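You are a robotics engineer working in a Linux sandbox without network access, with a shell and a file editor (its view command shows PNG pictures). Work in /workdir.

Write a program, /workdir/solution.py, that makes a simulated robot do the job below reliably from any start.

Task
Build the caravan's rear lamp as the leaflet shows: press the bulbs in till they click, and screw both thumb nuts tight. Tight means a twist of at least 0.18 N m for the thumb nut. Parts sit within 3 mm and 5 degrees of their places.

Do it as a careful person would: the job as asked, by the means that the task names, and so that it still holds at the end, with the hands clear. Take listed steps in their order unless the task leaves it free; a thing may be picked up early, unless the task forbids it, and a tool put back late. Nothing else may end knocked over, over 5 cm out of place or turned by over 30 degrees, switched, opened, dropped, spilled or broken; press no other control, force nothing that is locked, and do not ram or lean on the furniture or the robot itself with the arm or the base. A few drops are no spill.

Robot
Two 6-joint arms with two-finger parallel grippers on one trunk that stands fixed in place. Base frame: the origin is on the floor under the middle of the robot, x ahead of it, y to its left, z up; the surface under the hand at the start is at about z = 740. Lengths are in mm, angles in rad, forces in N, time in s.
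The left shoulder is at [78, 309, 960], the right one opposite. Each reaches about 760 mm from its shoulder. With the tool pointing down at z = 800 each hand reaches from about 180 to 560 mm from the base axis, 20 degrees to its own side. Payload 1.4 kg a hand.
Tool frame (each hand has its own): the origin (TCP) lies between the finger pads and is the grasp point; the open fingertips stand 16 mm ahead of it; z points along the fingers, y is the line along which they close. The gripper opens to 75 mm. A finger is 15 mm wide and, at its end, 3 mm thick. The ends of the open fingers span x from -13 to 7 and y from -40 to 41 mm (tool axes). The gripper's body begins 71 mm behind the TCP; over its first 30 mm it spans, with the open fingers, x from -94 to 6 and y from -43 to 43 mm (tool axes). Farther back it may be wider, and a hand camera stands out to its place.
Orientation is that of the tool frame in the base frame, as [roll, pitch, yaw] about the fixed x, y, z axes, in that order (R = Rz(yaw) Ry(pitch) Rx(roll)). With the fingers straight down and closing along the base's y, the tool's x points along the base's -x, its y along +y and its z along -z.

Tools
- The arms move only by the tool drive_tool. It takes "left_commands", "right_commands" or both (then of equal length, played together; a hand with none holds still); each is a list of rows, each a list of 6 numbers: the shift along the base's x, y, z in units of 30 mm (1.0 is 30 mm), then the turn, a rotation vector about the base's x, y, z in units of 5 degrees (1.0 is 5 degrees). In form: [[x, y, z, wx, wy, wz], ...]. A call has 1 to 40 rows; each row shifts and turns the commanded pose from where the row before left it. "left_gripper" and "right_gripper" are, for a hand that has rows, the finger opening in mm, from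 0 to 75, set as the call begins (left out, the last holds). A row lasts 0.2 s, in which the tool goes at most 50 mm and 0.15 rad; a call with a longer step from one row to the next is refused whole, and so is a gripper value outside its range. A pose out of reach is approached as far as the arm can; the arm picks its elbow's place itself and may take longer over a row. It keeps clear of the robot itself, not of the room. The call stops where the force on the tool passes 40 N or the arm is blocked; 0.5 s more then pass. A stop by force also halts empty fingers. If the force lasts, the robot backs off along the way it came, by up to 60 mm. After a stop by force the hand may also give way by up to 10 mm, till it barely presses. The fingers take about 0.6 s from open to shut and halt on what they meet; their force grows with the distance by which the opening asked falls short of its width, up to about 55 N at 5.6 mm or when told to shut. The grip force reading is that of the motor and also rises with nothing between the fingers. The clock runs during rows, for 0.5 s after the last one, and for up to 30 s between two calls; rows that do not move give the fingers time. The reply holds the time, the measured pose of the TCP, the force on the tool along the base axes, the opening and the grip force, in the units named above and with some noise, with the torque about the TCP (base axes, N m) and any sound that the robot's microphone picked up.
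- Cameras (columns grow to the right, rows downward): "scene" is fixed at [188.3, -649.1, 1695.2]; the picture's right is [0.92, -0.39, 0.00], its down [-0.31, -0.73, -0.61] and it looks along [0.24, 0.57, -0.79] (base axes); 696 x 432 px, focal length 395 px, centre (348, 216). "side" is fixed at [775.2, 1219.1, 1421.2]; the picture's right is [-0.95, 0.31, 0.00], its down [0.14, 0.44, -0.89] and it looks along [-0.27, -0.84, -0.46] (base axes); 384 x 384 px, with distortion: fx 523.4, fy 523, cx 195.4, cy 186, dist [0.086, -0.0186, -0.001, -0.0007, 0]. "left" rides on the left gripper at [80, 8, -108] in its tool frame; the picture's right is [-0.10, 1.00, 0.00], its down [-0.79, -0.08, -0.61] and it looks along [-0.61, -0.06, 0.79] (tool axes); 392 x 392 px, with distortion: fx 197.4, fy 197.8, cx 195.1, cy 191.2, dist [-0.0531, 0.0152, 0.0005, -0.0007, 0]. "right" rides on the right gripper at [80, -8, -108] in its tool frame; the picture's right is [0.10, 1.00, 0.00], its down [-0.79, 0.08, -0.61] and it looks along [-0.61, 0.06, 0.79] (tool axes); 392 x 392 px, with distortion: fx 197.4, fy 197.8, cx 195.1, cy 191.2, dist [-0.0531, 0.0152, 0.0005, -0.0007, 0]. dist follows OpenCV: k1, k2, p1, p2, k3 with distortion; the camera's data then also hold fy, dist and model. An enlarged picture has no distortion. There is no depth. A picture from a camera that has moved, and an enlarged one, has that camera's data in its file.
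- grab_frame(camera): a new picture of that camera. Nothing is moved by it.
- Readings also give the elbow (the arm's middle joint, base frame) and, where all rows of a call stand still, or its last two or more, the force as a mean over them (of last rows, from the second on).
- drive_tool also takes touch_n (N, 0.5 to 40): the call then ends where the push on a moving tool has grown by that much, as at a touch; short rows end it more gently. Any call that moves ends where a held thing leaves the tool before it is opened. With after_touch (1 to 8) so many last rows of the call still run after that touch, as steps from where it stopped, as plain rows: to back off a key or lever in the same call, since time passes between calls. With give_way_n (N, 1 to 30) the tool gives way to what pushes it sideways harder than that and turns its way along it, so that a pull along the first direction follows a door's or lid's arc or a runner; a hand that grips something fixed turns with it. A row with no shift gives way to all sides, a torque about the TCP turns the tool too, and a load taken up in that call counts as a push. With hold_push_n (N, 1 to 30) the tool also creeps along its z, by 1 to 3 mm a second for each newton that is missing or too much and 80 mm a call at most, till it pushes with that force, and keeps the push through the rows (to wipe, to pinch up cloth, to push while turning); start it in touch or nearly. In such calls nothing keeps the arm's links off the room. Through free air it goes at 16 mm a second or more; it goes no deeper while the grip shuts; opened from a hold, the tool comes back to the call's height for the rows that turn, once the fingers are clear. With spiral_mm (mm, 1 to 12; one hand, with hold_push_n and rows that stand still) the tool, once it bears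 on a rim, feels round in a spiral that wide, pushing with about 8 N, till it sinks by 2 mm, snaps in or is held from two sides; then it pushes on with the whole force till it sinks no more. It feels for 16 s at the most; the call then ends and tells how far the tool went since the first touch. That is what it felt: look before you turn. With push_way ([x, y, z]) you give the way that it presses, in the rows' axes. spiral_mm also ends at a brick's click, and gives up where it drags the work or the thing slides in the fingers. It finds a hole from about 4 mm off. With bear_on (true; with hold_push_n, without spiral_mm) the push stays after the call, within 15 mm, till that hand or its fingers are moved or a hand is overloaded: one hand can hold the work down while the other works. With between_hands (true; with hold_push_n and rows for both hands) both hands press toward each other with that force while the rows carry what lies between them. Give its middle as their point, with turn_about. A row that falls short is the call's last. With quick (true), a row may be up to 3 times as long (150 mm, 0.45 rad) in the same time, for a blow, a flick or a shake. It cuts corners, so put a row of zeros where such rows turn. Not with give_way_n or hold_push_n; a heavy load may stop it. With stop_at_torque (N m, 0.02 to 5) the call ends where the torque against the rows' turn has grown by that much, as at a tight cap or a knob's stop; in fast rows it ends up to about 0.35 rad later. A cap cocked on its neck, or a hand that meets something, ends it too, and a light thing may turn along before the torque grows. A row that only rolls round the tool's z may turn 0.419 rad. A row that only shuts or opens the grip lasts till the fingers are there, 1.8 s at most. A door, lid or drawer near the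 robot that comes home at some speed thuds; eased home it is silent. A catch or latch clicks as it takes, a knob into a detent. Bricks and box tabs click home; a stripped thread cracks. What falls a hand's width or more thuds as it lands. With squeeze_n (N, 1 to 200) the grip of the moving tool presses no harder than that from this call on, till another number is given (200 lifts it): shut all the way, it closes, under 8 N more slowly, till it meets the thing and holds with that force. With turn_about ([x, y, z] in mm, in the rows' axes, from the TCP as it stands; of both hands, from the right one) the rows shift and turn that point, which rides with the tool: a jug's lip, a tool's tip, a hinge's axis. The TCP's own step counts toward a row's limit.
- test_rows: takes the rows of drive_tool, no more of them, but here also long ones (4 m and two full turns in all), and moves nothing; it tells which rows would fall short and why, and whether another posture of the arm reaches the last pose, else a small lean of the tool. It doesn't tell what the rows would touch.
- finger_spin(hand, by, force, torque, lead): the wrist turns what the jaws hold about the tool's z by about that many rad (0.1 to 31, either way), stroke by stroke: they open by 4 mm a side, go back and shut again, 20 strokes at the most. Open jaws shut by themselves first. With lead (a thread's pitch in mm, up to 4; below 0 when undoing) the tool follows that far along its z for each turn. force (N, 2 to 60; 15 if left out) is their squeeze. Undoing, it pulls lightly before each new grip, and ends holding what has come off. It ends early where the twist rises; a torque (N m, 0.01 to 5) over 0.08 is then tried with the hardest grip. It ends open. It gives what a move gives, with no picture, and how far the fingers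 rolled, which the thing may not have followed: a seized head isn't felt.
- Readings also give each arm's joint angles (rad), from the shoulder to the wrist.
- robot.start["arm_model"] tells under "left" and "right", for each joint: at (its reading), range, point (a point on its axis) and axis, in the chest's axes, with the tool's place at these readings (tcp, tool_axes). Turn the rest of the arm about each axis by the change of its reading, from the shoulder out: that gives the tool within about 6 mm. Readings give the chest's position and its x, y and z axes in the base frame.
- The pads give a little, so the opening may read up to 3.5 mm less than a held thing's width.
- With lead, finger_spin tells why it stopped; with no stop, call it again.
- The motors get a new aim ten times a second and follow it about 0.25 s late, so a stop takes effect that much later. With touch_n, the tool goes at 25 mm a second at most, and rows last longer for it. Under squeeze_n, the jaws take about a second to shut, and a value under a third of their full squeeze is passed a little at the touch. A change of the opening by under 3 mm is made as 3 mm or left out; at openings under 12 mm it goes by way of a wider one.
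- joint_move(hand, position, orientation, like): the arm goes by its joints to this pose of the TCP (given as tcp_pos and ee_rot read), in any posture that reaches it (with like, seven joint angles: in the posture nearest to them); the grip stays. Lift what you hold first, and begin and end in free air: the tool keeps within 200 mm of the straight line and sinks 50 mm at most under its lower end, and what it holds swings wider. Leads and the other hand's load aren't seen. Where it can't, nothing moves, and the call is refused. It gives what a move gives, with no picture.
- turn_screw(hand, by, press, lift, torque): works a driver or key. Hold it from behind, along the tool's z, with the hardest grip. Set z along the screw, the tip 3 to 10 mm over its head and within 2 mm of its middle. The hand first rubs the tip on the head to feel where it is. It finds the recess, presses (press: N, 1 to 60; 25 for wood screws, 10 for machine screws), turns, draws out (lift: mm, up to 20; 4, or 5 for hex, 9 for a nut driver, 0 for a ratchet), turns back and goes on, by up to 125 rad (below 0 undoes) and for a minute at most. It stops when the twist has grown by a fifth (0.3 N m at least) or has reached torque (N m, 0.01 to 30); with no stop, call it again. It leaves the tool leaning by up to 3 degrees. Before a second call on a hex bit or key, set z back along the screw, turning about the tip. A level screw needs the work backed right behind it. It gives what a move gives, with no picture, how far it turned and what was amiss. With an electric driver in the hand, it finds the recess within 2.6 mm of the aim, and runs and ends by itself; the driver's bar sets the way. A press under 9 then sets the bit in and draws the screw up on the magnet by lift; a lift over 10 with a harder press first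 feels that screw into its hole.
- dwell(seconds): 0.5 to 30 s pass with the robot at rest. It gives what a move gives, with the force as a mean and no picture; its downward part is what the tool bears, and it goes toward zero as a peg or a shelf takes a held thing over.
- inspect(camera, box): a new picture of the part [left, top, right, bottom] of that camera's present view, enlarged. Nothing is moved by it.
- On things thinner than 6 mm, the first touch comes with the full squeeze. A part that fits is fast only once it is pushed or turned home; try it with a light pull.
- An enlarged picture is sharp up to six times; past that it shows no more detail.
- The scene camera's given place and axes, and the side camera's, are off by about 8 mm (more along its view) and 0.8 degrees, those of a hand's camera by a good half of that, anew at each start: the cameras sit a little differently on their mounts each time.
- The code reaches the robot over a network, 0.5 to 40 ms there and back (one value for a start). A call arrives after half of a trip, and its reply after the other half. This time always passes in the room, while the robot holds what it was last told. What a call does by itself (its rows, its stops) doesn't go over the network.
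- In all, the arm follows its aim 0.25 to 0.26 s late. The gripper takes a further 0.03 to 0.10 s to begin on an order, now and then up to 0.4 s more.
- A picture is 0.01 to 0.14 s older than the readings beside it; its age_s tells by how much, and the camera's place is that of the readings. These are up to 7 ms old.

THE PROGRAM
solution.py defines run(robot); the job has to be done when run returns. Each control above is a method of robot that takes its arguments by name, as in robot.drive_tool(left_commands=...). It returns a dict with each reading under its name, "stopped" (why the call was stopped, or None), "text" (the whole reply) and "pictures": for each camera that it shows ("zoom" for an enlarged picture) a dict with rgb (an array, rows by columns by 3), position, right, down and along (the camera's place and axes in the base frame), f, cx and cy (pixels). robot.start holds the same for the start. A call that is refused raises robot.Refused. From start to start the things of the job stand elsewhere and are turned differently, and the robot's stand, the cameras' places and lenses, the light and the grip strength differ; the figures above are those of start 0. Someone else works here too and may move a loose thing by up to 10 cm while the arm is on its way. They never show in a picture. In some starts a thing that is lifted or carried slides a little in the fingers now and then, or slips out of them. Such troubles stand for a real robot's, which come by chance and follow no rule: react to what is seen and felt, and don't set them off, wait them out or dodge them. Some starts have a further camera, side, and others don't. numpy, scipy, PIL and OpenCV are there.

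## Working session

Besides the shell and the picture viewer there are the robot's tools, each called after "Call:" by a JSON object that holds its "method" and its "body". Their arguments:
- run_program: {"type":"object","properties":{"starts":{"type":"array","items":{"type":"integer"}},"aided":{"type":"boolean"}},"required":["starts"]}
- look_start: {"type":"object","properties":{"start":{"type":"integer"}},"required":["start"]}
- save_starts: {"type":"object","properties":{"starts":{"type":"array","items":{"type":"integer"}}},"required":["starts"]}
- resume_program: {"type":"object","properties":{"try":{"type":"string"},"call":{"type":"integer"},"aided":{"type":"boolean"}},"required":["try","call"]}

Start 0 reads:
time_s: 0.0
left_tcp_pos: [276.6, 442.2, 974.3]
left_ee_rot: [3.131, 0.002, -3.136]
left_force: [-0.3, -0.8, 0.0]
left_ft_torque: [0.02, -0.01, -0.02]
left_opening: 75.0
left_grip_force: 0.1
left_joint angles: [-0.496, 0.089, 0.0, 1.754, 1.292, 1.58, -0.49]
left_elbow: [98.1, 321.1, 1223.2]
right_tcp_pos: [247.3, -481.6, 974.4]
right_ee_rot: [-3.128, -0.004, 3.14]
right_force: [0.5, -0.8, -0.5]
right_ft_torque: [0.0, 0.0, 0.03]
right_opening: 75.0
right_grip_force: 0.1
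right_joint angles: [-0.658, 0.079, 0.0, 1.768, 1.29, 1.585, -0.656]
right_elbow: [92.1, -325.0, 1222.8]
chest position: [0.0, -0.1, 960.0]
chest axes: [[1.0, 0.0004, 0.0], [-0.0004, 1.0, 0.0], [0.0, 0.0, 1.0]]
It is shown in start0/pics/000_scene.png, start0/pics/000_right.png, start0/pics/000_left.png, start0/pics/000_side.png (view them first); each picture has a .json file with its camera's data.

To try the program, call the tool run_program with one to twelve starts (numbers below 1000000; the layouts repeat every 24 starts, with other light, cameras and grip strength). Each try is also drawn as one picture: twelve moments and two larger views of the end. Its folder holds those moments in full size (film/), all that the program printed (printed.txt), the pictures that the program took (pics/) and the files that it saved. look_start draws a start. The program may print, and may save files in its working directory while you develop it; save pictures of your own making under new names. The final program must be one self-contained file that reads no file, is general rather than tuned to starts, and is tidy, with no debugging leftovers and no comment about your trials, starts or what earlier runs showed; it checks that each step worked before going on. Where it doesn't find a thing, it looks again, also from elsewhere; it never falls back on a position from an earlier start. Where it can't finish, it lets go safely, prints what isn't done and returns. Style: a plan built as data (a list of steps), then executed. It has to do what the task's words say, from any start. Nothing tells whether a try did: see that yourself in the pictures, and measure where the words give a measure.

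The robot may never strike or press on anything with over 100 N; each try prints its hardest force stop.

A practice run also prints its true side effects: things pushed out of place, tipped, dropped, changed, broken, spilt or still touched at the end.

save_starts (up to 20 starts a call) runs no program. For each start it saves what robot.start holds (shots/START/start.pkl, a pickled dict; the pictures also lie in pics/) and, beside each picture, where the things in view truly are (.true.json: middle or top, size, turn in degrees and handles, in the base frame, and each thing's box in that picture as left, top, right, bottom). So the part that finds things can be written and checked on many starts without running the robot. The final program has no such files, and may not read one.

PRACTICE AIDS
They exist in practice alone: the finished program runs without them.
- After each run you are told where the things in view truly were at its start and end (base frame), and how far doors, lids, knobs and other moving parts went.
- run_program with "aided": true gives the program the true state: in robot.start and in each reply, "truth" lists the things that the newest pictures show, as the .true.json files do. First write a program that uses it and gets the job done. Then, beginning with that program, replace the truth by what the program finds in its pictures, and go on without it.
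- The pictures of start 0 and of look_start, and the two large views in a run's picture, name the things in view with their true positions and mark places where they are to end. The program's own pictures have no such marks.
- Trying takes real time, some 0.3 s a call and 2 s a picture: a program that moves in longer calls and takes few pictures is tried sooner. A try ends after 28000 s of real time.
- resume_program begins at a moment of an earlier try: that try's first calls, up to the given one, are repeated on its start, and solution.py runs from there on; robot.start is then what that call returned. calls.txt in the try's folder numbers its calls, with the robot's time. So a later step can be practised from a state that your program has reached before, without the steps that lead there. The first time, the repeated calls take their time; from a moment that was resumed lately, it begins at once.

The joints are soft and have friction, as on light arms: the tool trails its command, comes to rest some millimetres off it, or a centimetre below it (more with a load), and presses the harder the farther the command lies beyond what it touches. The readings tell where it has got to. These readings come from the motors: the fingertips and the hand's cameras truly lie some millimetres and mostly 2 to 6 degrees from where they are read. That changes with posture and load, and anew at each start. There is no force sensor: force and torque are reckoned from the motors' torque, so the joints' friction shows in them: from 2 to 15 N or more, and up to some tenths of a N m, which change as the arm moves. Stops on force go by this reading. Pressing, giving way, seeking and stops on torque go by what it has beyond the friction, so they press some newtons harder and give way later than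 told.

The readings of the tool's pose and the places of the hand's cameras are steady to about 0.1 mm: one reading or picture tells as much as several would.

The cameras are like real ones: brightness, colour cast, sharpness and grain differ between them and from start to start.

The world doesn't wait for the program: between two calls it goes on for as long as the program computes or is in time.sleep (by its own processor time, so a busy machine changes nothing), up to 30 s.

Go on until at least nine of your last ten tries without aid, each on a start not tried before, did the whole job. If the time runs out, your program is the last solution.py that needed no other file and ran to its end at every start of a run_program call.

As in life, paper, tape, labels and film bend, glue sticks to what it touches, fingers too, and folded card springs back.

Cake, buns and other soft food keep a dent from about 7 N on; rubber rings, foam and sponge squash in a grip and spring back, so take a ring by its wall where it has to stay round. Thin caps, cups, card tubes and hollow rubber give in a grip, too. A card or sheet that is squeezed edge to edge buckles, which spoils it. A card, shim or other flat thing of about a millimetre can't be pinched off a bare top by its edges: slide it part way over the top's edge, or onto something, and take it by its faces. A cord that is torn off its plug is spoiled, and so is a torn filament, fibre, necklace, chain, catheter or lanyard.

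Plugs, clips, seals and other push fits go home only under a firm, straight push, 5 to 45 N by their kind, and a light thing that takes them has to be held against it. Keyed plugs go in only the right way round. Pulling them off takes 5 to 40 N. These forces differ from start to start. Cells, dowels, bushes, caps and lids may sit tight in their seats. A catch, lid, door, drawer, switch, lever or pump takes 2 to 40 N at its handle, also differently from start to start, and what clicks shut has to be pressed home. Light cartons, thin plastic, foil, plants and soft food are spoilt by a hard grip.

```bash
cd /workdir; ls -laR . | head -50; for f in start0/pics/*.json; do echo $f; cat $f; echo; done; nproc; free -g; python3 -c "import cv2, scipy, numpy; print(cv2.__version__, scipy.__version__, numpy.__version__)"
```

```text
.:
total 16
drwxr-xr-x  4 agent agent 4096 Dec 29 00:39 .
drwxr-xr-x 22 root  root  4096 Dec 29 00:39 ..
drwxr-xr-x  2 agent agent 4096 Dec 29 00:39 pics
drwxr-xr-x  3 agent agent 4096 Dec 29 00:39 start0

./pics:
total 8
drwxr-xr-x 2 agent agent 4096 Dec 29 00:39 .
drwxr-xr-x 4 agent agent 4096 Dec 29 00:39 ..

./start0:
total 12
drwxr-xr-x 3 agent agent 4096 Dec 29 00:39 .
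drwxr-xr-x 4 agent agent 4096 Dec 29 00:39 ..
drwxr-xr-x 2 agent agent 4096 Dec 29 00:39 pics

./start0/pics:
total 1160
drwxr-xr-x 2 agent agent   4096 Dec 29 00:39 .
drwxr-xr-x 3 agent agent   4096 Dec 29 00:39 ..
-rw-r--r-- 1 agent agent    276 Jan  1  1970 000_left.json
-rw-r--r-- 1 agent agent 177210 Jan  1  1970 000_left.png
-rw-r--r-- 1 agent agent    277 Jan  1  1970 000_right.json
-rw-r--r-- 1 agent agent 201876 Jan  1  1970 000_right.png
-rw-r--r-- 1 agent agent    196 Jan  1  1970 000_scene.json
-rw-r--r-- 1 agent agent 539052 Jan  1  1970 000_scene.png
-rw-r--r-- 1 agent agent    273 Jan  1  1970 000_side.json
-rw-r--r-- 1 agent agent 233928 Jan  1  1970 000_side.png
start0/pics/000_left.json
{"position": [196.1, 447.6, 1081.1], "right": [0.0924, 0.9956, 0.0097], "down": [0.7857, -0.0789, 0.6136], "along": [0.6117, -0.0491, -0.7895], "f": 197.4, "cx": 195.1, "cy": 191.2, "fy": 197.8, "dist": [-0.0531, 0.0152, 0.0005, -0.0007, 0], "model": "radial", "age_s": 0.083}
start0/pics/000_right.json
{"position": [168.9, -487.7, 1082.1], "right": [-0.0954, 0.9954, -0.0151], "down": [0.7885, 0.0849, 0.6091], "along": [0.6076, 0.0461, -0.7929], "f": 197.4, "cx": 195.1, "cy": 191.2, "fy": 197.8, "dist": [-0.0531, 0.0152, 0.0005, -0.0007, 0], "model": "radial", "age_s": 0.093}
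start0/pics/000_scene.json
{"position": [188.3, -649.1, 1695.2], "right": [0.9207, -0.3903, 0.0], "down": [-0.308, -0.7266, -0.6142], "along": [0.2397, 0.5655, -0.7892], "f": 394.9, "cx": 348.0, "cy": 216.0, "age_s": 0.091}
start0/pics/000_side.json
{"position": [775.2, 1219.1, 1421.2], "right": [-0.9523, 0.3052, 0.0], "down": [0.1414, 0.441, -0.8863], "along": [-0.2705, -0.844, -0.4631], "f": 523.4, "cx": 195.4, "cy": 186.0, "fy": 523.0, "dist": [0.086, -0.0186, -0.001, -0.0007, 0], "model": "radial", "age_s": 0.069}
2
               total        used        free      shared  buff/cache   available
Mem:               3           0           3           0           0           3
Swap:              0           0           0
4.12.0 1.16.1 2.3.5
```

View /workdir/start0/pics/000_scene.png

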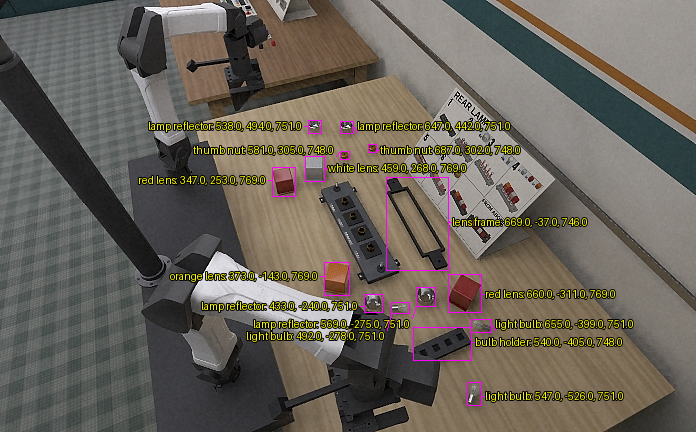

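View /workdir/start0/pics/000_right.png

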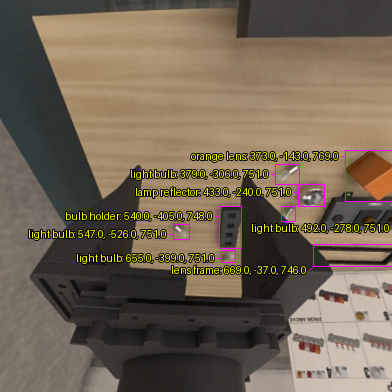

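View /workdir/start0/pics/000_left.png

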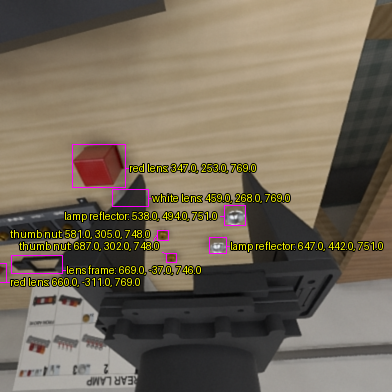

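View /workdir/start0/pics/000_side.png

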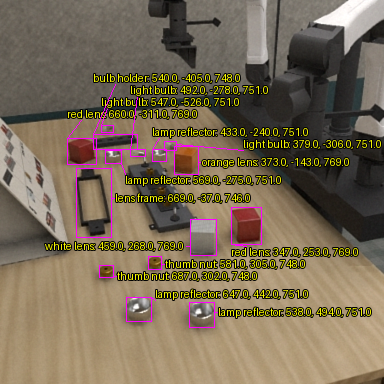

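Call:
{"method": "save_starts", "body": {"starts": [0,1,2,3,4,5,6,7,8,9,10,11]}}

```text
shots/0: start.pkl, pics/000_scene.true.json, pics/000_right.true.json, pics/000_left.true.json, pics/000_side.true.json
shots/1: start.pkl, pics/000_scene.true.json, pics/000_right.true.json, pics/000_left.true.json, pics/000_side.true.json
shots/2: start.pkl, pics/000_scene.true.json, pics/000_right.true.json, pics/000_left.true.json, pics/000_side.true.json
shots/3: start.pkl, pics/000_scene.true.json, pics/000_right.true.json, pics/000_left.true.json, pics/000_side.true.json
shots/4: start.pkl, pics/000_scene.true.json, pics/000_right.true.json, pics/000_left.true.json, pics/000_side.true.json
shots/5: start.pkl, pics/000_scene.true.json, pics/000_right.true.json, pics/000_left.true.json, pics/000_side.true.json
shots/6: start.pkl, pics/000_scene.true.json, pics/000_right.true.json, pics/000_left.true.json, pics/000_side.true.json
shots/7: start.pkl, pics/000_scene.true.json, pics/000_right.true.json, pics/000_left.true.json, pics/000_side.true.json
shots/8: start.pkl, pics/000_scene.true.json, pics/000_right.true.json, pics/000_left.true.json, pics/000_side.true.json
shots/9: start.pkl, pics/000_scene.true.json, pics/000_right.true.json, pics/000_left.true.json, pics/000_side.true.json
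shots/10: start.pkl, pics/000_scene.true.json, pics/000_right.true.json, pics/000_left.true.json, pics/000_side.true.json
shots/11: start.pkl, pics/000_scene.true.json, pics/000_right.true.json, pics/000_left.true.json, pics/000_side.true.json
```

```bash
cd /workdir; cat > solution.py <<'E'
import pickle, numpy as np
from PIL import Image
def run(robot):
    print({k:(v if k not in('pictures',) else list(v)) for k,v in robot.start.items()})
    print(dir(robot))
    r=robot.inspect(camera="scene", box=[410,80,560,260])
    print(r['text'])
    for k,p in r['pictures'].items():
        print(k,{a:(b.shape if a=='rgb' else b) for a,b in p.items()})
    r=robot.inspect(camera="scene", box=[310,170,460,290])
    r=robot.inspect(camera="scene", box=[350,270,500,410])
    r=robot.inspect(camera="scene", box=[265,110,395,205])
E
```

```text
(no output)
```

Call:
{"method": "run_program", "body": {"starts": [0], "aided": true}}

```text
start 0: the program ran to its end; ended at 0 s after 4 calls; force stops 0; side effects: none; picture: runs/002_start0/film.png
truly, at the start (base frame, mm): lamp reflector middle [647.0, 442.0, 751.0], turned -9.0 degrees; orange lens middle [373.0, -143.0, 769.0], turned -35.0 degrees; lamp reflector middle [538.0, 494.0, 751.0], turned -49.0 degrees; red lens middle [347.0, 253.0, 769.0], turned 174.0 degrees; lamp reflector middle [433.0, -240.0, 751.0], turned 173.0 degrees; white lens middle [459.0, 268.0, 769.0], turned 157.0 degrees; lamp reflector middle [569.0, -275.0, 751.0], turned -87.0 degrees; red lens middle [660.0, -311.0, 769.0], turned -58.0 degrees; lens frame middle [669.0, -37.0, 746.0], turned -94.0 degrees; light bulb middle [655.0, -399.0, 751.0], turned -30.0 degrees; light bulb middle [547.0, -526.0, 751.0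], turned -63.0 degrees; light bulb middle [492.0, -278.0, 751.0], turned -134.0 degrees; light bulb middle [379.0, -306.0, 751.0], turned -179.0 degrees; thumb nut middle [581.0, 305.0, 748.0], turned -55.0 degrees; thumb nut middle [687.0, 302.0, 748.0], turned 67.0 degrees; bulb holder middle [540.0, -405.0, 748.0], turned -90.0 degrees
truly, at the end (base frame, mm): lamp reflector middle [647.0, 442.0, 751.0], turned -9.0 degrees; orange lens middle [373.0, -143.0, 769.0], turned -35.0 degrees; lamp reflector middle [538.0, 494.0, 751.0], turned -49.0 degrees; red lens middle [347.0, 253.0, 769.0], turned 174.0 degrees; lamp reflector middle [433.0, -240.0, 751.0], turned 173.0 degrees; white lens middle [459.0, 268.0, 769.0], turned 157.0 degrees; lamp reflector middle [569.0, -275.0, 751.0], turned -87.0 degrees; red lens middle [660.0, -311.0, 769.0], turned -58.0 degrees; lens frame middle [669.0, -37.0, 746.0], turned -94.0 degrees; light bulb middle [655.0, -399.0, 751.0], turned -30.0 degrees; light bulb middle [547.0, -526.0, 751.0], turned -63.0 degrees; light bulb middle [492.0, -278.0, 751.0], turned -134.0 degrees; light bulb middle [379.0, -306.0, 751.0], turned -179.0 degrees; thumb nut middle [581.0, 305.0, 748.0], turned -55.0 degrees; thumb nut middle [687.0, 302.0, 748.0], turned 67.0 degrees; bulb holder middle [540.0, -405.0, 748.0], turned -90.0 degrees
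0, 'foot_top_z': [740.0, 756.0]}, {'name': 'bulb holder', 'centre': [540.0, -405.0, 748.0], 'size': [44.0, 136.0, 16.0], 'yaw': -90.0, 'tilt': 0, 'foot_top_z': [740.0, 756.0]}], 'pictures': ['scene', 'right', 'left', 'side'], 'arm_model': {'left': {'at': [-0.4948, 0.08919, 0.0, 1.75475, 1.29172, 1.57917, -0.49061], 'range': [[-2.58309, 3.01942], [-1.53589, 2.05949], [0.0, 0.0], [0.03491, 3.05433], [-1.53589, 1.53589], [0.03491, 3.10669], [-2.05949, 2.05949]], 'point': [[60.0, 300.0, -40.9], [77.6, 309.5, 0.0], [77.6, 309.5, 0.0], [98.3, 320.6, 262.9], [320.2, 440.4, 254.6], [355.3, 459.3, 180.9], [320.6, 441.0, 145.3]], 'axis': [[0.0, 0.0, -1.0], [-0.4749, 0.8801, 0.0], [0.0, 0.0, 0.0], [-0.4749, 0.8801, 0.0], [-0.4749, 0.8801, 0.0], [0.88, 0.4749, 0.006], [-0.0013, -0.0102, 0.9999]], 'slides': [False, False, False, False, False, False, False], 'tcp': [276.8, 442.1, 14.3], 'tool_axes': [[-1.0, -0.0043, -0.0013], [-0.0043, 0.9999, 0.0102], [0.0013, 0.0102, -0.9999]]}, 'right': {'at': [-0.65869, 0.07802, 0.0, 1.76749, 1.29015, 1.58441, -0.65589], 'range': [[-2.58309, 3.01942], [-1.53589, 2.05949], [0.0, 0.0], [0.03491, 3.05433], [-1.53589, 1.53589], [0.03491, 3.10669], [-2.05949, 2.05949]], 'point': [[60.0, -300.0, -40.9], [75.8, -312.2, 0.0], [75.8, -312.2, 0.0], [92.1, -324.8, 263.2], [291.4, -479.1, 254.5], [323.0, -503.6, 180.8], [291.7, -479.9, 145.2]], 'axis': [[0.0, 0.0, 1.0], [0.6121, 0.7908, 0.0], [0.0, 0.0, 0.0], [0.6121, 0.7908, 0.0], [0.6121, 0.7908, 0.0], [-0.7908, 0.6121, -0.0061], [-0.0036, -0.0146, -0.9999]], 'slides': [False, False, False, False, False, False, False], 'tcp': [247.2, -481.7, 14.4], 'tool_axes': [[-1.0, 0.0029, 0.0035], [0.0029, 0.9999, -0.0146], [-0.0036, -0.0146, -0.9999]]}}}
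['Refused', '__class__', '__delattr__', '__dict__', '__dir__', '__doc__', '__eq__', '__firstlineno__', '__format__', '__ge__', '__getattr__', '__getattribute__', '__getstate__', '__gt__', '__hash__', '__init__', '__init_subclass__', '__le__', '__lt__', '__module__', '__ne__', '__new__', '__reduce__', '__reduce_ex__', '__repr__', '__setattr__', '__sizeof__', '__static_attributes__', '__str__', '__subclasshook__', '__weakref__', '_answer', '_n', 'start']
2.40 times; it has an f, cx and cy of its own
zoom {'position': array([ 188.3, -649.1, 1695.2]), 'right': array([ 0.9207, -0.3903,  0.    ]), 'down': array([-0.308 , -0.7266, -0.6142]), 'along': array([ 0.2397,  0.5655, -0.7892]), 'f': 947.7, 'cx': 19.2, 'cy': 326.4, 'age_s': 0.075, 'rgb': (432, 696, 3)}
```

```bash
cd /workdir; ls -R runs | head -60; cat runs/002_start0/printed.txt | head -c 6000; echo; cat runs/002_start0/calls.txt; cat shots/0/pics/000_scene.true.json; ls shots/*/pics
```

```text
runs:
002_start0

runs/002_start0:
calls.txt
film
film.png
pics
printed.txt
solution.py

runs/002_start0/film:
00_0s.png
01_0s.png
02_0s.png
03_0s.png
04_0s.png
05_0s.png
06_0s.png
07_0s.png
08_0s.png
09_0s.png
10_0s.png
11_0s.png

runs/002_start0/pics:
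000_left.json
000_left.png
000_right.json
000_right.png
000_scene.json
000_scene.png
000_side.json
000_side.png
001_zoom.json
001_zoom.png
002_zoom.json
002_zoom.png
003_zoom.json
003_zoom.png
004_zoom.json
004_zoom.png
{'stopped': None, 'text': 'time_s: 0.0\nleft_tcp_pos: [276.6, 442.2, 974.3]\nleft_ee_rot: [3.131, 0.002, -3.136]\nleft_force: [-0.3, -0.8, 0.0]\nleft_ft_torque: [0.02, -0.01, -0.02]\nleft_opening: 75.0\nleft_grip_force: 0.1\nleft_joint angles: [-0.496, 0.089, 0.0, 1.754, 1.292, 1.58, -0.49]\nleft_elbow: [98.1, 321.1, 1223.2]\nright_tcp_pos: [247.3, -481.6, 974.4]\nright_ee_rot: [-3.128, -0.004, 3.14]\nright_force: [0.5, -0.8, -0.5]\nright_ft_torque: [0.0, 0.0, 0.03]\nright_opening: 75.0\nright_grip_force: 0.1\nright_joint angles: [-0.658, 0.079, 0.0, 1.768, 1.29, 1.585, -0.656]\nright_elbow: [92.1, -325.0, 1222.8]\nchest position: [0.0, -0.1, 960.0]\nchest axes: [[1.0, 0.0004, 0.0], [-0.0004, 1.0, 0.0], [0.0, 0.0, 1.0]]', 'time_s': 0.0, 'left_tcp_pos': [276.6, 442.2, 974.3], 'left_ee_rot': [3.131, 0.002, -3.136], 'left_force': [-0.3, -0.8, 0.0], 'left_ft_torque': [0.02, -0.01, -0.02], 'left_opening': 75.0, 'left_grip_force': 0.1, 'left_joint angles': [-0.496, 0.089, 0.0, 1.754, 1.292, 1.58, -0.49], 'left_elbow': [98.1, 321.1, 1223.2], 'right_tcp_pos': [247.3, -481.6, 974.4], 'right_ee_rot': [-3.128, -0.004, 3.14], 'right_force': [0.5, -0.8, -0.5], 'right_ft_torque': [0.0, 0.0, 0.03], 'right_opening': 75.0, 'right_grip_force': 0.1, 'right_joint angles': [-0.658, 0.079, 0.0, 1.768, 1.29, 1.585, -0.656], 'right_elbow': [92.1, -325.0, 1222.8], 'chest position': [0.0, -0.1, 960.0], 'chest axes': [[1.0, 0.0004, 0.0], [-0.0004, 1.0, 0.0], [0.0, 0.0, 1.0]], 'truth': [{'name': 'lamp reflector', 'centre': [647.0, 442.0, 751.0], 'size': [46.0, 46.0, 22.0], 'yaw': -9.0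, 'tilt': 0, 'foot_top_z': [740.0, 762.0]}, {'name': 'orange lens', 'centre': [373.0, -143.0, 769.0], 'size': [56.0, 64.0, 58.0], 'yaw': -35.0, 'tilt': 0, 'foot_top_z': [740.0, 798.0]}, {'name': 'lamp reflector', 'centre': [538.0, 494.0, 751.0], 'size': [46.0, 46.0, 22.0], 'yaw': -49.0, 'tilt': 0, 'foot_top_z': [740.0, 762.0]}, {'name': 'red lens', 'centre': [347.0, 253.0, 769.0], 'size': [56.0, 64.0, 58.0], 'yaw': 174.0, 'tilt': 0, 'foot_top_z': [740.0, 798.0]}, {'name': 'lamp reflector', 'centre': [433.0, -240.0, 751.0], 'size': [46.0, 46.0, 22.0], 'yaw': 173.0, 'tilt': 0, 'foot_top_z': [740.0, 762.0]}, {'name': 'white lens', 'centre': [459.0, 268.0, 769.0], 'size': [56.0, 64.0, 58.0], 'yaw': 157.0, 'tilt': 0, 'foot_top_z': [740.0, 798.0]}, {'name': 'lamp reflector', 'centre': [569.0, -275.0, 751.0], 'size': [46.0, 46.0, 22.0], 'yaw': -87.0, 'tilt': 0, 'foot_top_z': [740.0, 762.0]}, {'name': 'red lens', 'centre': [660.0, -311.0, 769.0], 'size': [56.0, 64.0, 58.0], 'yaw': -58.0, 'tilt': 0, 'foot_top_z': [740.0, 798.0]}, {'name': 'lens frame', 'centre': [669.0, -37.0, 746.0], 'size': [356.0, 72.0, 12.0], 'yaw': -94.0, 'tilt': 0, 'foot_top_z': [740.0, 752.0]}, {'name': 'light bulb', 'centre': [655.0, -399.0, 751.0], 'size': [25.0, 25.0, 46.0], 'yaw': -30.0, 'tilt': 81, 'foot_top_z': [735.0, 767.0]}, {'name': 'light bulb', 'centre': [547.0, -526.0, 751.0], 'size': [25.0, 25.0, 46.0], 'yaw': -63.0, 'tilt': 81, 'foot_top_z': [730.0, 772.0]}, {'name': 'light bulb', 'centre': [492.0, -278.0, 751.0], 'size': [25.0, 25.0, 46.0], 'yaw': -134.0, 'tilt': 81, 'foot_top_z': [731.0, 771.0]}, {'name': 'light bulb', 'centre': [379.0, -306.0, 751.0], 'size': [25.0, 25.0, 46.0], 'yaw': -179.0, 'tilt': 81, 'foot_top_z': [733.0, 769.0]}, {'name': 'thumb nut', 'centre': [581.0, 305.0, 748.0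], 'size': [28.0, 28.0, 16.0], 'yaw': -55.0, 'tilt': 0, 'foot_top_z': [740.0, 756.0]}, {'name': 'thumb nut', 'centre': [687.0, 302.0, 748.0], 'size': [28.0, 28.0, 16.0], 'yaw': 67.0, 'tilt': 0, 'foot_top_z': [740.0, 756.0]}, {'name': 'bulb holder', 'centre': [540.0, -405.0, 748.0], 'size': [44.0, 136.0, 16.0], 'yaw': -90.0, 'tilt': 0, 'foot_top_z': [740.0, 756.0]}], 'pictures': ['scene', 'right', 'left', 'side'], 'arm_model': {'left': {'at': [-0.4948, 0.08919, 0.0, 1.75475, 1.29172, 1.57917, -0.49061], 'range': [[-2.58309, 3.01942], [-1.53589, 2.05949], [0.0, 0.0], [0.03491, 3.05433], [-1.53589, 1.53589], [0.03491, 3.10669], [-2.05949, 2.05949]], 'point': [[60.0, 300.0, -40.9], [77.6, 309.5, 0.0], [77.6, 309.5, 0.0], [98.3, 320.6, 262.9], [320.2, 440.4, 254.6], [355.3, 459.3, 180.9], [320.6, 441.0, 145.3]], 'axis': [[0.0, 0.0, -1.0], [-0.4749, 0.8801, 0.0], [0.0, 0.0, 0.0], [-0.4749, 0.8801, 0.0], [-0.4749, 0.8801, 0.0], [0.88, 0.4749, 0.006], [-0.0013, -0.0102, 0.9999]], 'slides': [False, False, False, False, False, False, False], 'tcp': [276.8, 442.1, 14.3], 'tool_axes': [[-1.0, -0.0043, -0.0013], [-0.0043, 0.9999, 0.0102], [0.0013, 0.0102, -0.9999]]}, 'right': {'at': [-0.65869, 0.07802, 0.0, 1.76749, 1.29015, 1.58441, -0.65589], 'range': [[-2.58309, 3.01942], [-1.53589, 2.05949], [0.0, 0.0], [0.03491, 3.05433], [-1.53589, 1.53589], [0.03491, 3.10669], [-2.05949, 2.05949]], 'point': [[60.0, -300.0, -40.9], [75.8, -312.2, 0.0], [75.8, -312.2, 0.0], [92.1, -324.8, 263.2], [291.4, -479.1, 254.5], [323.0, -503.6, 180.8], [291.7, -479.9, 145.2]], 'axis': [[0.0, 0.0, 1.0], [0.6121, 0.7908, 0.0], [0.0, 0.0, 0.0], [0.6121, 0.7908, 0.0], [0.6121, 0.7908, 0.0], [-0.7908, 0.6121, -0.0061], [-0.0036, -0.0146, -0.9999]], 'slides': [False, False, False, False, False, False, False],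 'tcp': [247.2, -481.7, 14.4], 'tool_axes': [[-1.0, 0.0029, 0.0035], [0.0029, 0.9999, -0.0146], [-0.0036, -0.0146, -0.9999]]}}}
['Refused', '__class__', '__delattr__', '__dict__', '__dir__', '__doc__', '__eq__', '__firstlineno__', '__format__', '__ge__', '__getattr__', '__getattribute__', '__getstate__', '__gt__', '__hash__', '__init__', '__init_subclass__', '__le__', '__lt__', '__module__', '__ne__', '__new__', '__reduce__', '__reduce_ex__', '__repr__', '__setattr__', '__sizeof__', '__static_attributes__', '__str__', '__subclasshook__', '__weakref__', '_answer', '_n', 'start']
2.40 times; it has an f, cx and cy of its own
zoom {'position': array([ 188.3, -649.1, 1695.2]), 'right': array([ 0.9207, -0.3903,  0.    ]), 'down': array([-0.308 , -0.7266, -0.6142]), 'along': array([ 0.2397,  0.5655, -0.7892]), '
1 0.1 s inspect
2 0.1 s inspect
3 0.1 s inspect
4 0.2 s inspect
{"time_s": 0.0, "things": [{"name": "lamp reflector", "centre": [647.0, 442.0, 751.0], "size": [46.0, 46.0, 22.0], "yaw": -9.0, "tilt": 0, "foot_top_z": [740.0, 762.0], "box": [340, 121, 353, 133]}, {"name": "orange lens", "centre": [373.0, -143.0, 769.0], "size": [56.0, 64.0, 58.0], "yaw": -35.0, "tilt": 0, "foot_top_z": [740.0, 798.0], "box": [324, 262, 349, 295]}, {"name": "lamp reflector", "centre": [538.0, 494.0, 751.0], "size": [46.0, 46.0, 22.0], "yaw": -49.0, "tilt": 0, "foot_top_z": [740.0, 762.0], "box": [308, 120, 321, 133]}, {"name": "red lens", "centre": [347.0, 253.0, 769.0], "size": [56.0, 64.0, 58.0], "yaw": 174.0, "tilt": 0, "foot_top_z": [740.0, 798.0], "box": [272, 167, 295, 196]}, {"name": "lamp reflector", "centre": [433.0, -240.0, 751.0], "size": [46.0, 46.0, 22.0], "yaw": 173.0, "tilt": 0, "foot_top_z": [740.0, 762.0], "box": [364, 294, 382, 312]}, {"name": "white lens", "centre": [459.0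, 268.0, 769.0], "size": [56.0, 64.0, 58.0], "yaw": 157.0, "tilt": 0, "foot_top_z": [740.0, 798.0], "box": [305, 156, 324, 181]}, {"name": "lamp reflector", "centre": [569.0, -275.0, 751.0], "size": [46.0, 46.0, 22.0], "yaw": -87.0, "tilt": 0, "foot_top_z": [740.0, 762.0], "box": [416, 287, 435, 306]}, {"name": "red lens", "centre": [660.0, -311.0, 769.0], "size": [56.0, 64.0, 58.0], "yaw": -58.0, "tilt": 0, "foot_top_z": [740.0, 798.0], "box": [448, 274, 481, 312]}, {"name": "lens frame", "centre": [669.0, -37.0, 746.0], "size": [356.0, 72.0, 12.0], "yaw": -94.0, "tilt": 0, "foot_top_z": [740.0, 752.0], "box": [386, 177, 448, 270]}, {"name": "light bulb", "centre": [655.0, -399.0, 751.0], "size": [25.0, 25.0, 46.0], "yaw": -30.0, "tilt": 81, "foot_top_z": [735.0, 767.0], "box": [471, 319, 491, 332]}, {"name": "light bulb", "centre": [547.0, -526.0, 751.0], "size": [25.0, 25.0, 46.0], "yaw": -63.0, "tilt": 81, "foot_top_z": [730.0, 772.0], "box": [467, 382, 481, 405]}, {"name": "light bulb", "centre": [492.0, -278.0, 751.0], "size": [25.0, 25.0, 46.0], "yaw": -134.0, "tilt": 81, "foot_top_z": [731.0, 771.0], "box": [391, 302, 409, 313]}, {"name": "light bulb", "centre": [379.0, -306.0, 751.0], "size": [25.0, 25.0, 46.0], "yaw": -179.0, "tilt": 81, "foot_top_z": [733.0, 769.0]}, {"name": "thumb nut", "centre": [581.0, 305.0, 748.0], "size": [28.0, 28.0, 16.0], "yaw": -55.0, "tilt": 0, "foot_top_z": [740.0, 756.0], "box": [340, 151, 349, 159]}, {"name": "thumb nut", "centre": [687.0, 302.0, 748.0], "size": [28.0, 28.0, 16.0], "yaw": 67.0, "tilt": 0, "foot_top_z": [740.0, 756.0], "box": [368, 144, 376, 152]}, {"name": "bulb holder", "centre": [540.0, -405.0, 748.0], "size": [44.0, 136.0, 16.0], "yaw": -90.0, "tilt": 0, "foot_top_z": [740.0, 756.0], "box": [413, 327, 471, 360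]}]}shots/0/pics:
000_left.json
000_left.png
000_left.true.json
000_right.json
000_right.png
000_right.true.json
000_scene.json
000_scene.png
000_scene.true.json
000_side.json
000_side.png
000_side.true.json

shots/1/pics:
000_left.json
000_left.png
000_left.true.json
000_right.json
000_right.png
000_right.true.json
000_scene.json
000_scene.png
000_scene.true.json
000_side.json
000_side.png
000_side.true.json

shots/10/pics:
000_left.json
000_left.png
000_left.true.json
000_right.json
000_right.png
000_right.true.json
000_scene.json
000_scene.png
000_scene.true.json
000_side.json
000_side.png
000_side.true.json

shots/11/pics:
000_left.json
000_left.png
000_left.true.json
000_right.json
000_right.png
000_right.true.json
000_scene.json
000_scene.png
000_scene.true.json
000_side.json
000_side.png
000_side.true.json

shots/2/pics:
000_left.json
000_left.png
000_left.true.json
000_right.json
000_right.png
000_right.true.json
000_scene.json
000_scene.png
000_scene.true.json
000_side.json
000_side.png
000_side.true.json

shots/3/pics:
000_left.json
000_left.png
000_left.true.json
000_right.json
000_right.png
000_right.true.json
000_scene.json
000_scene.png
000_scene.true.json
000_side.json
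000_side.png
000_side.true.json

shots/4/pics:
000_left.json
000_left.png
000_left.true.json
000_right.json
000_right.png
000_right.true.json
000_scene.json
000_scene.png
000_scene.true.json
000_side.json
000_side.png
000_side.true.json

shots/5/pics:
000_left.json
000_left.png
000_left.true.json
000_right.json
000_right.png
000_right.true.json
000_scene.json
000_scene.png
000_scene.true.json
000_side.json
000_side.png
000_side.true.json

shots/6/pics:
000_left.json
000_left.png
000_left.true.json
000_right.json
000_right.png
000_right.true.json
000_scene.json
000_scene.png
000_scene.true.json
000_side.json
000_side.png
000_side.true.json

shots/7/pics:
000_left.json
000_left.png
000_left.true.json
000_right.json
000_right.png
000_right.true.json
000_scene.json
000_scene.png
000_scene.true.json
000_side.json
000_side.png
000_side.true.json

shots/8/pics:
000_left.json
000_left.png
000_left.true.json
000_right.json
000_right.png
000_right.true.json
000_scene.json
000_scene.png
000_scene.true.json
000_side.json
000_side.png
000_side.true.json

shots/9/pics:
000_left.json
000_left.png
000_left.true.json
000_right.json
000_right.png
000_right.true.json
000_scene.json
000_scene.png
000_scene.true.json
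000_side.json
000_side.png
000_side.true.json
```

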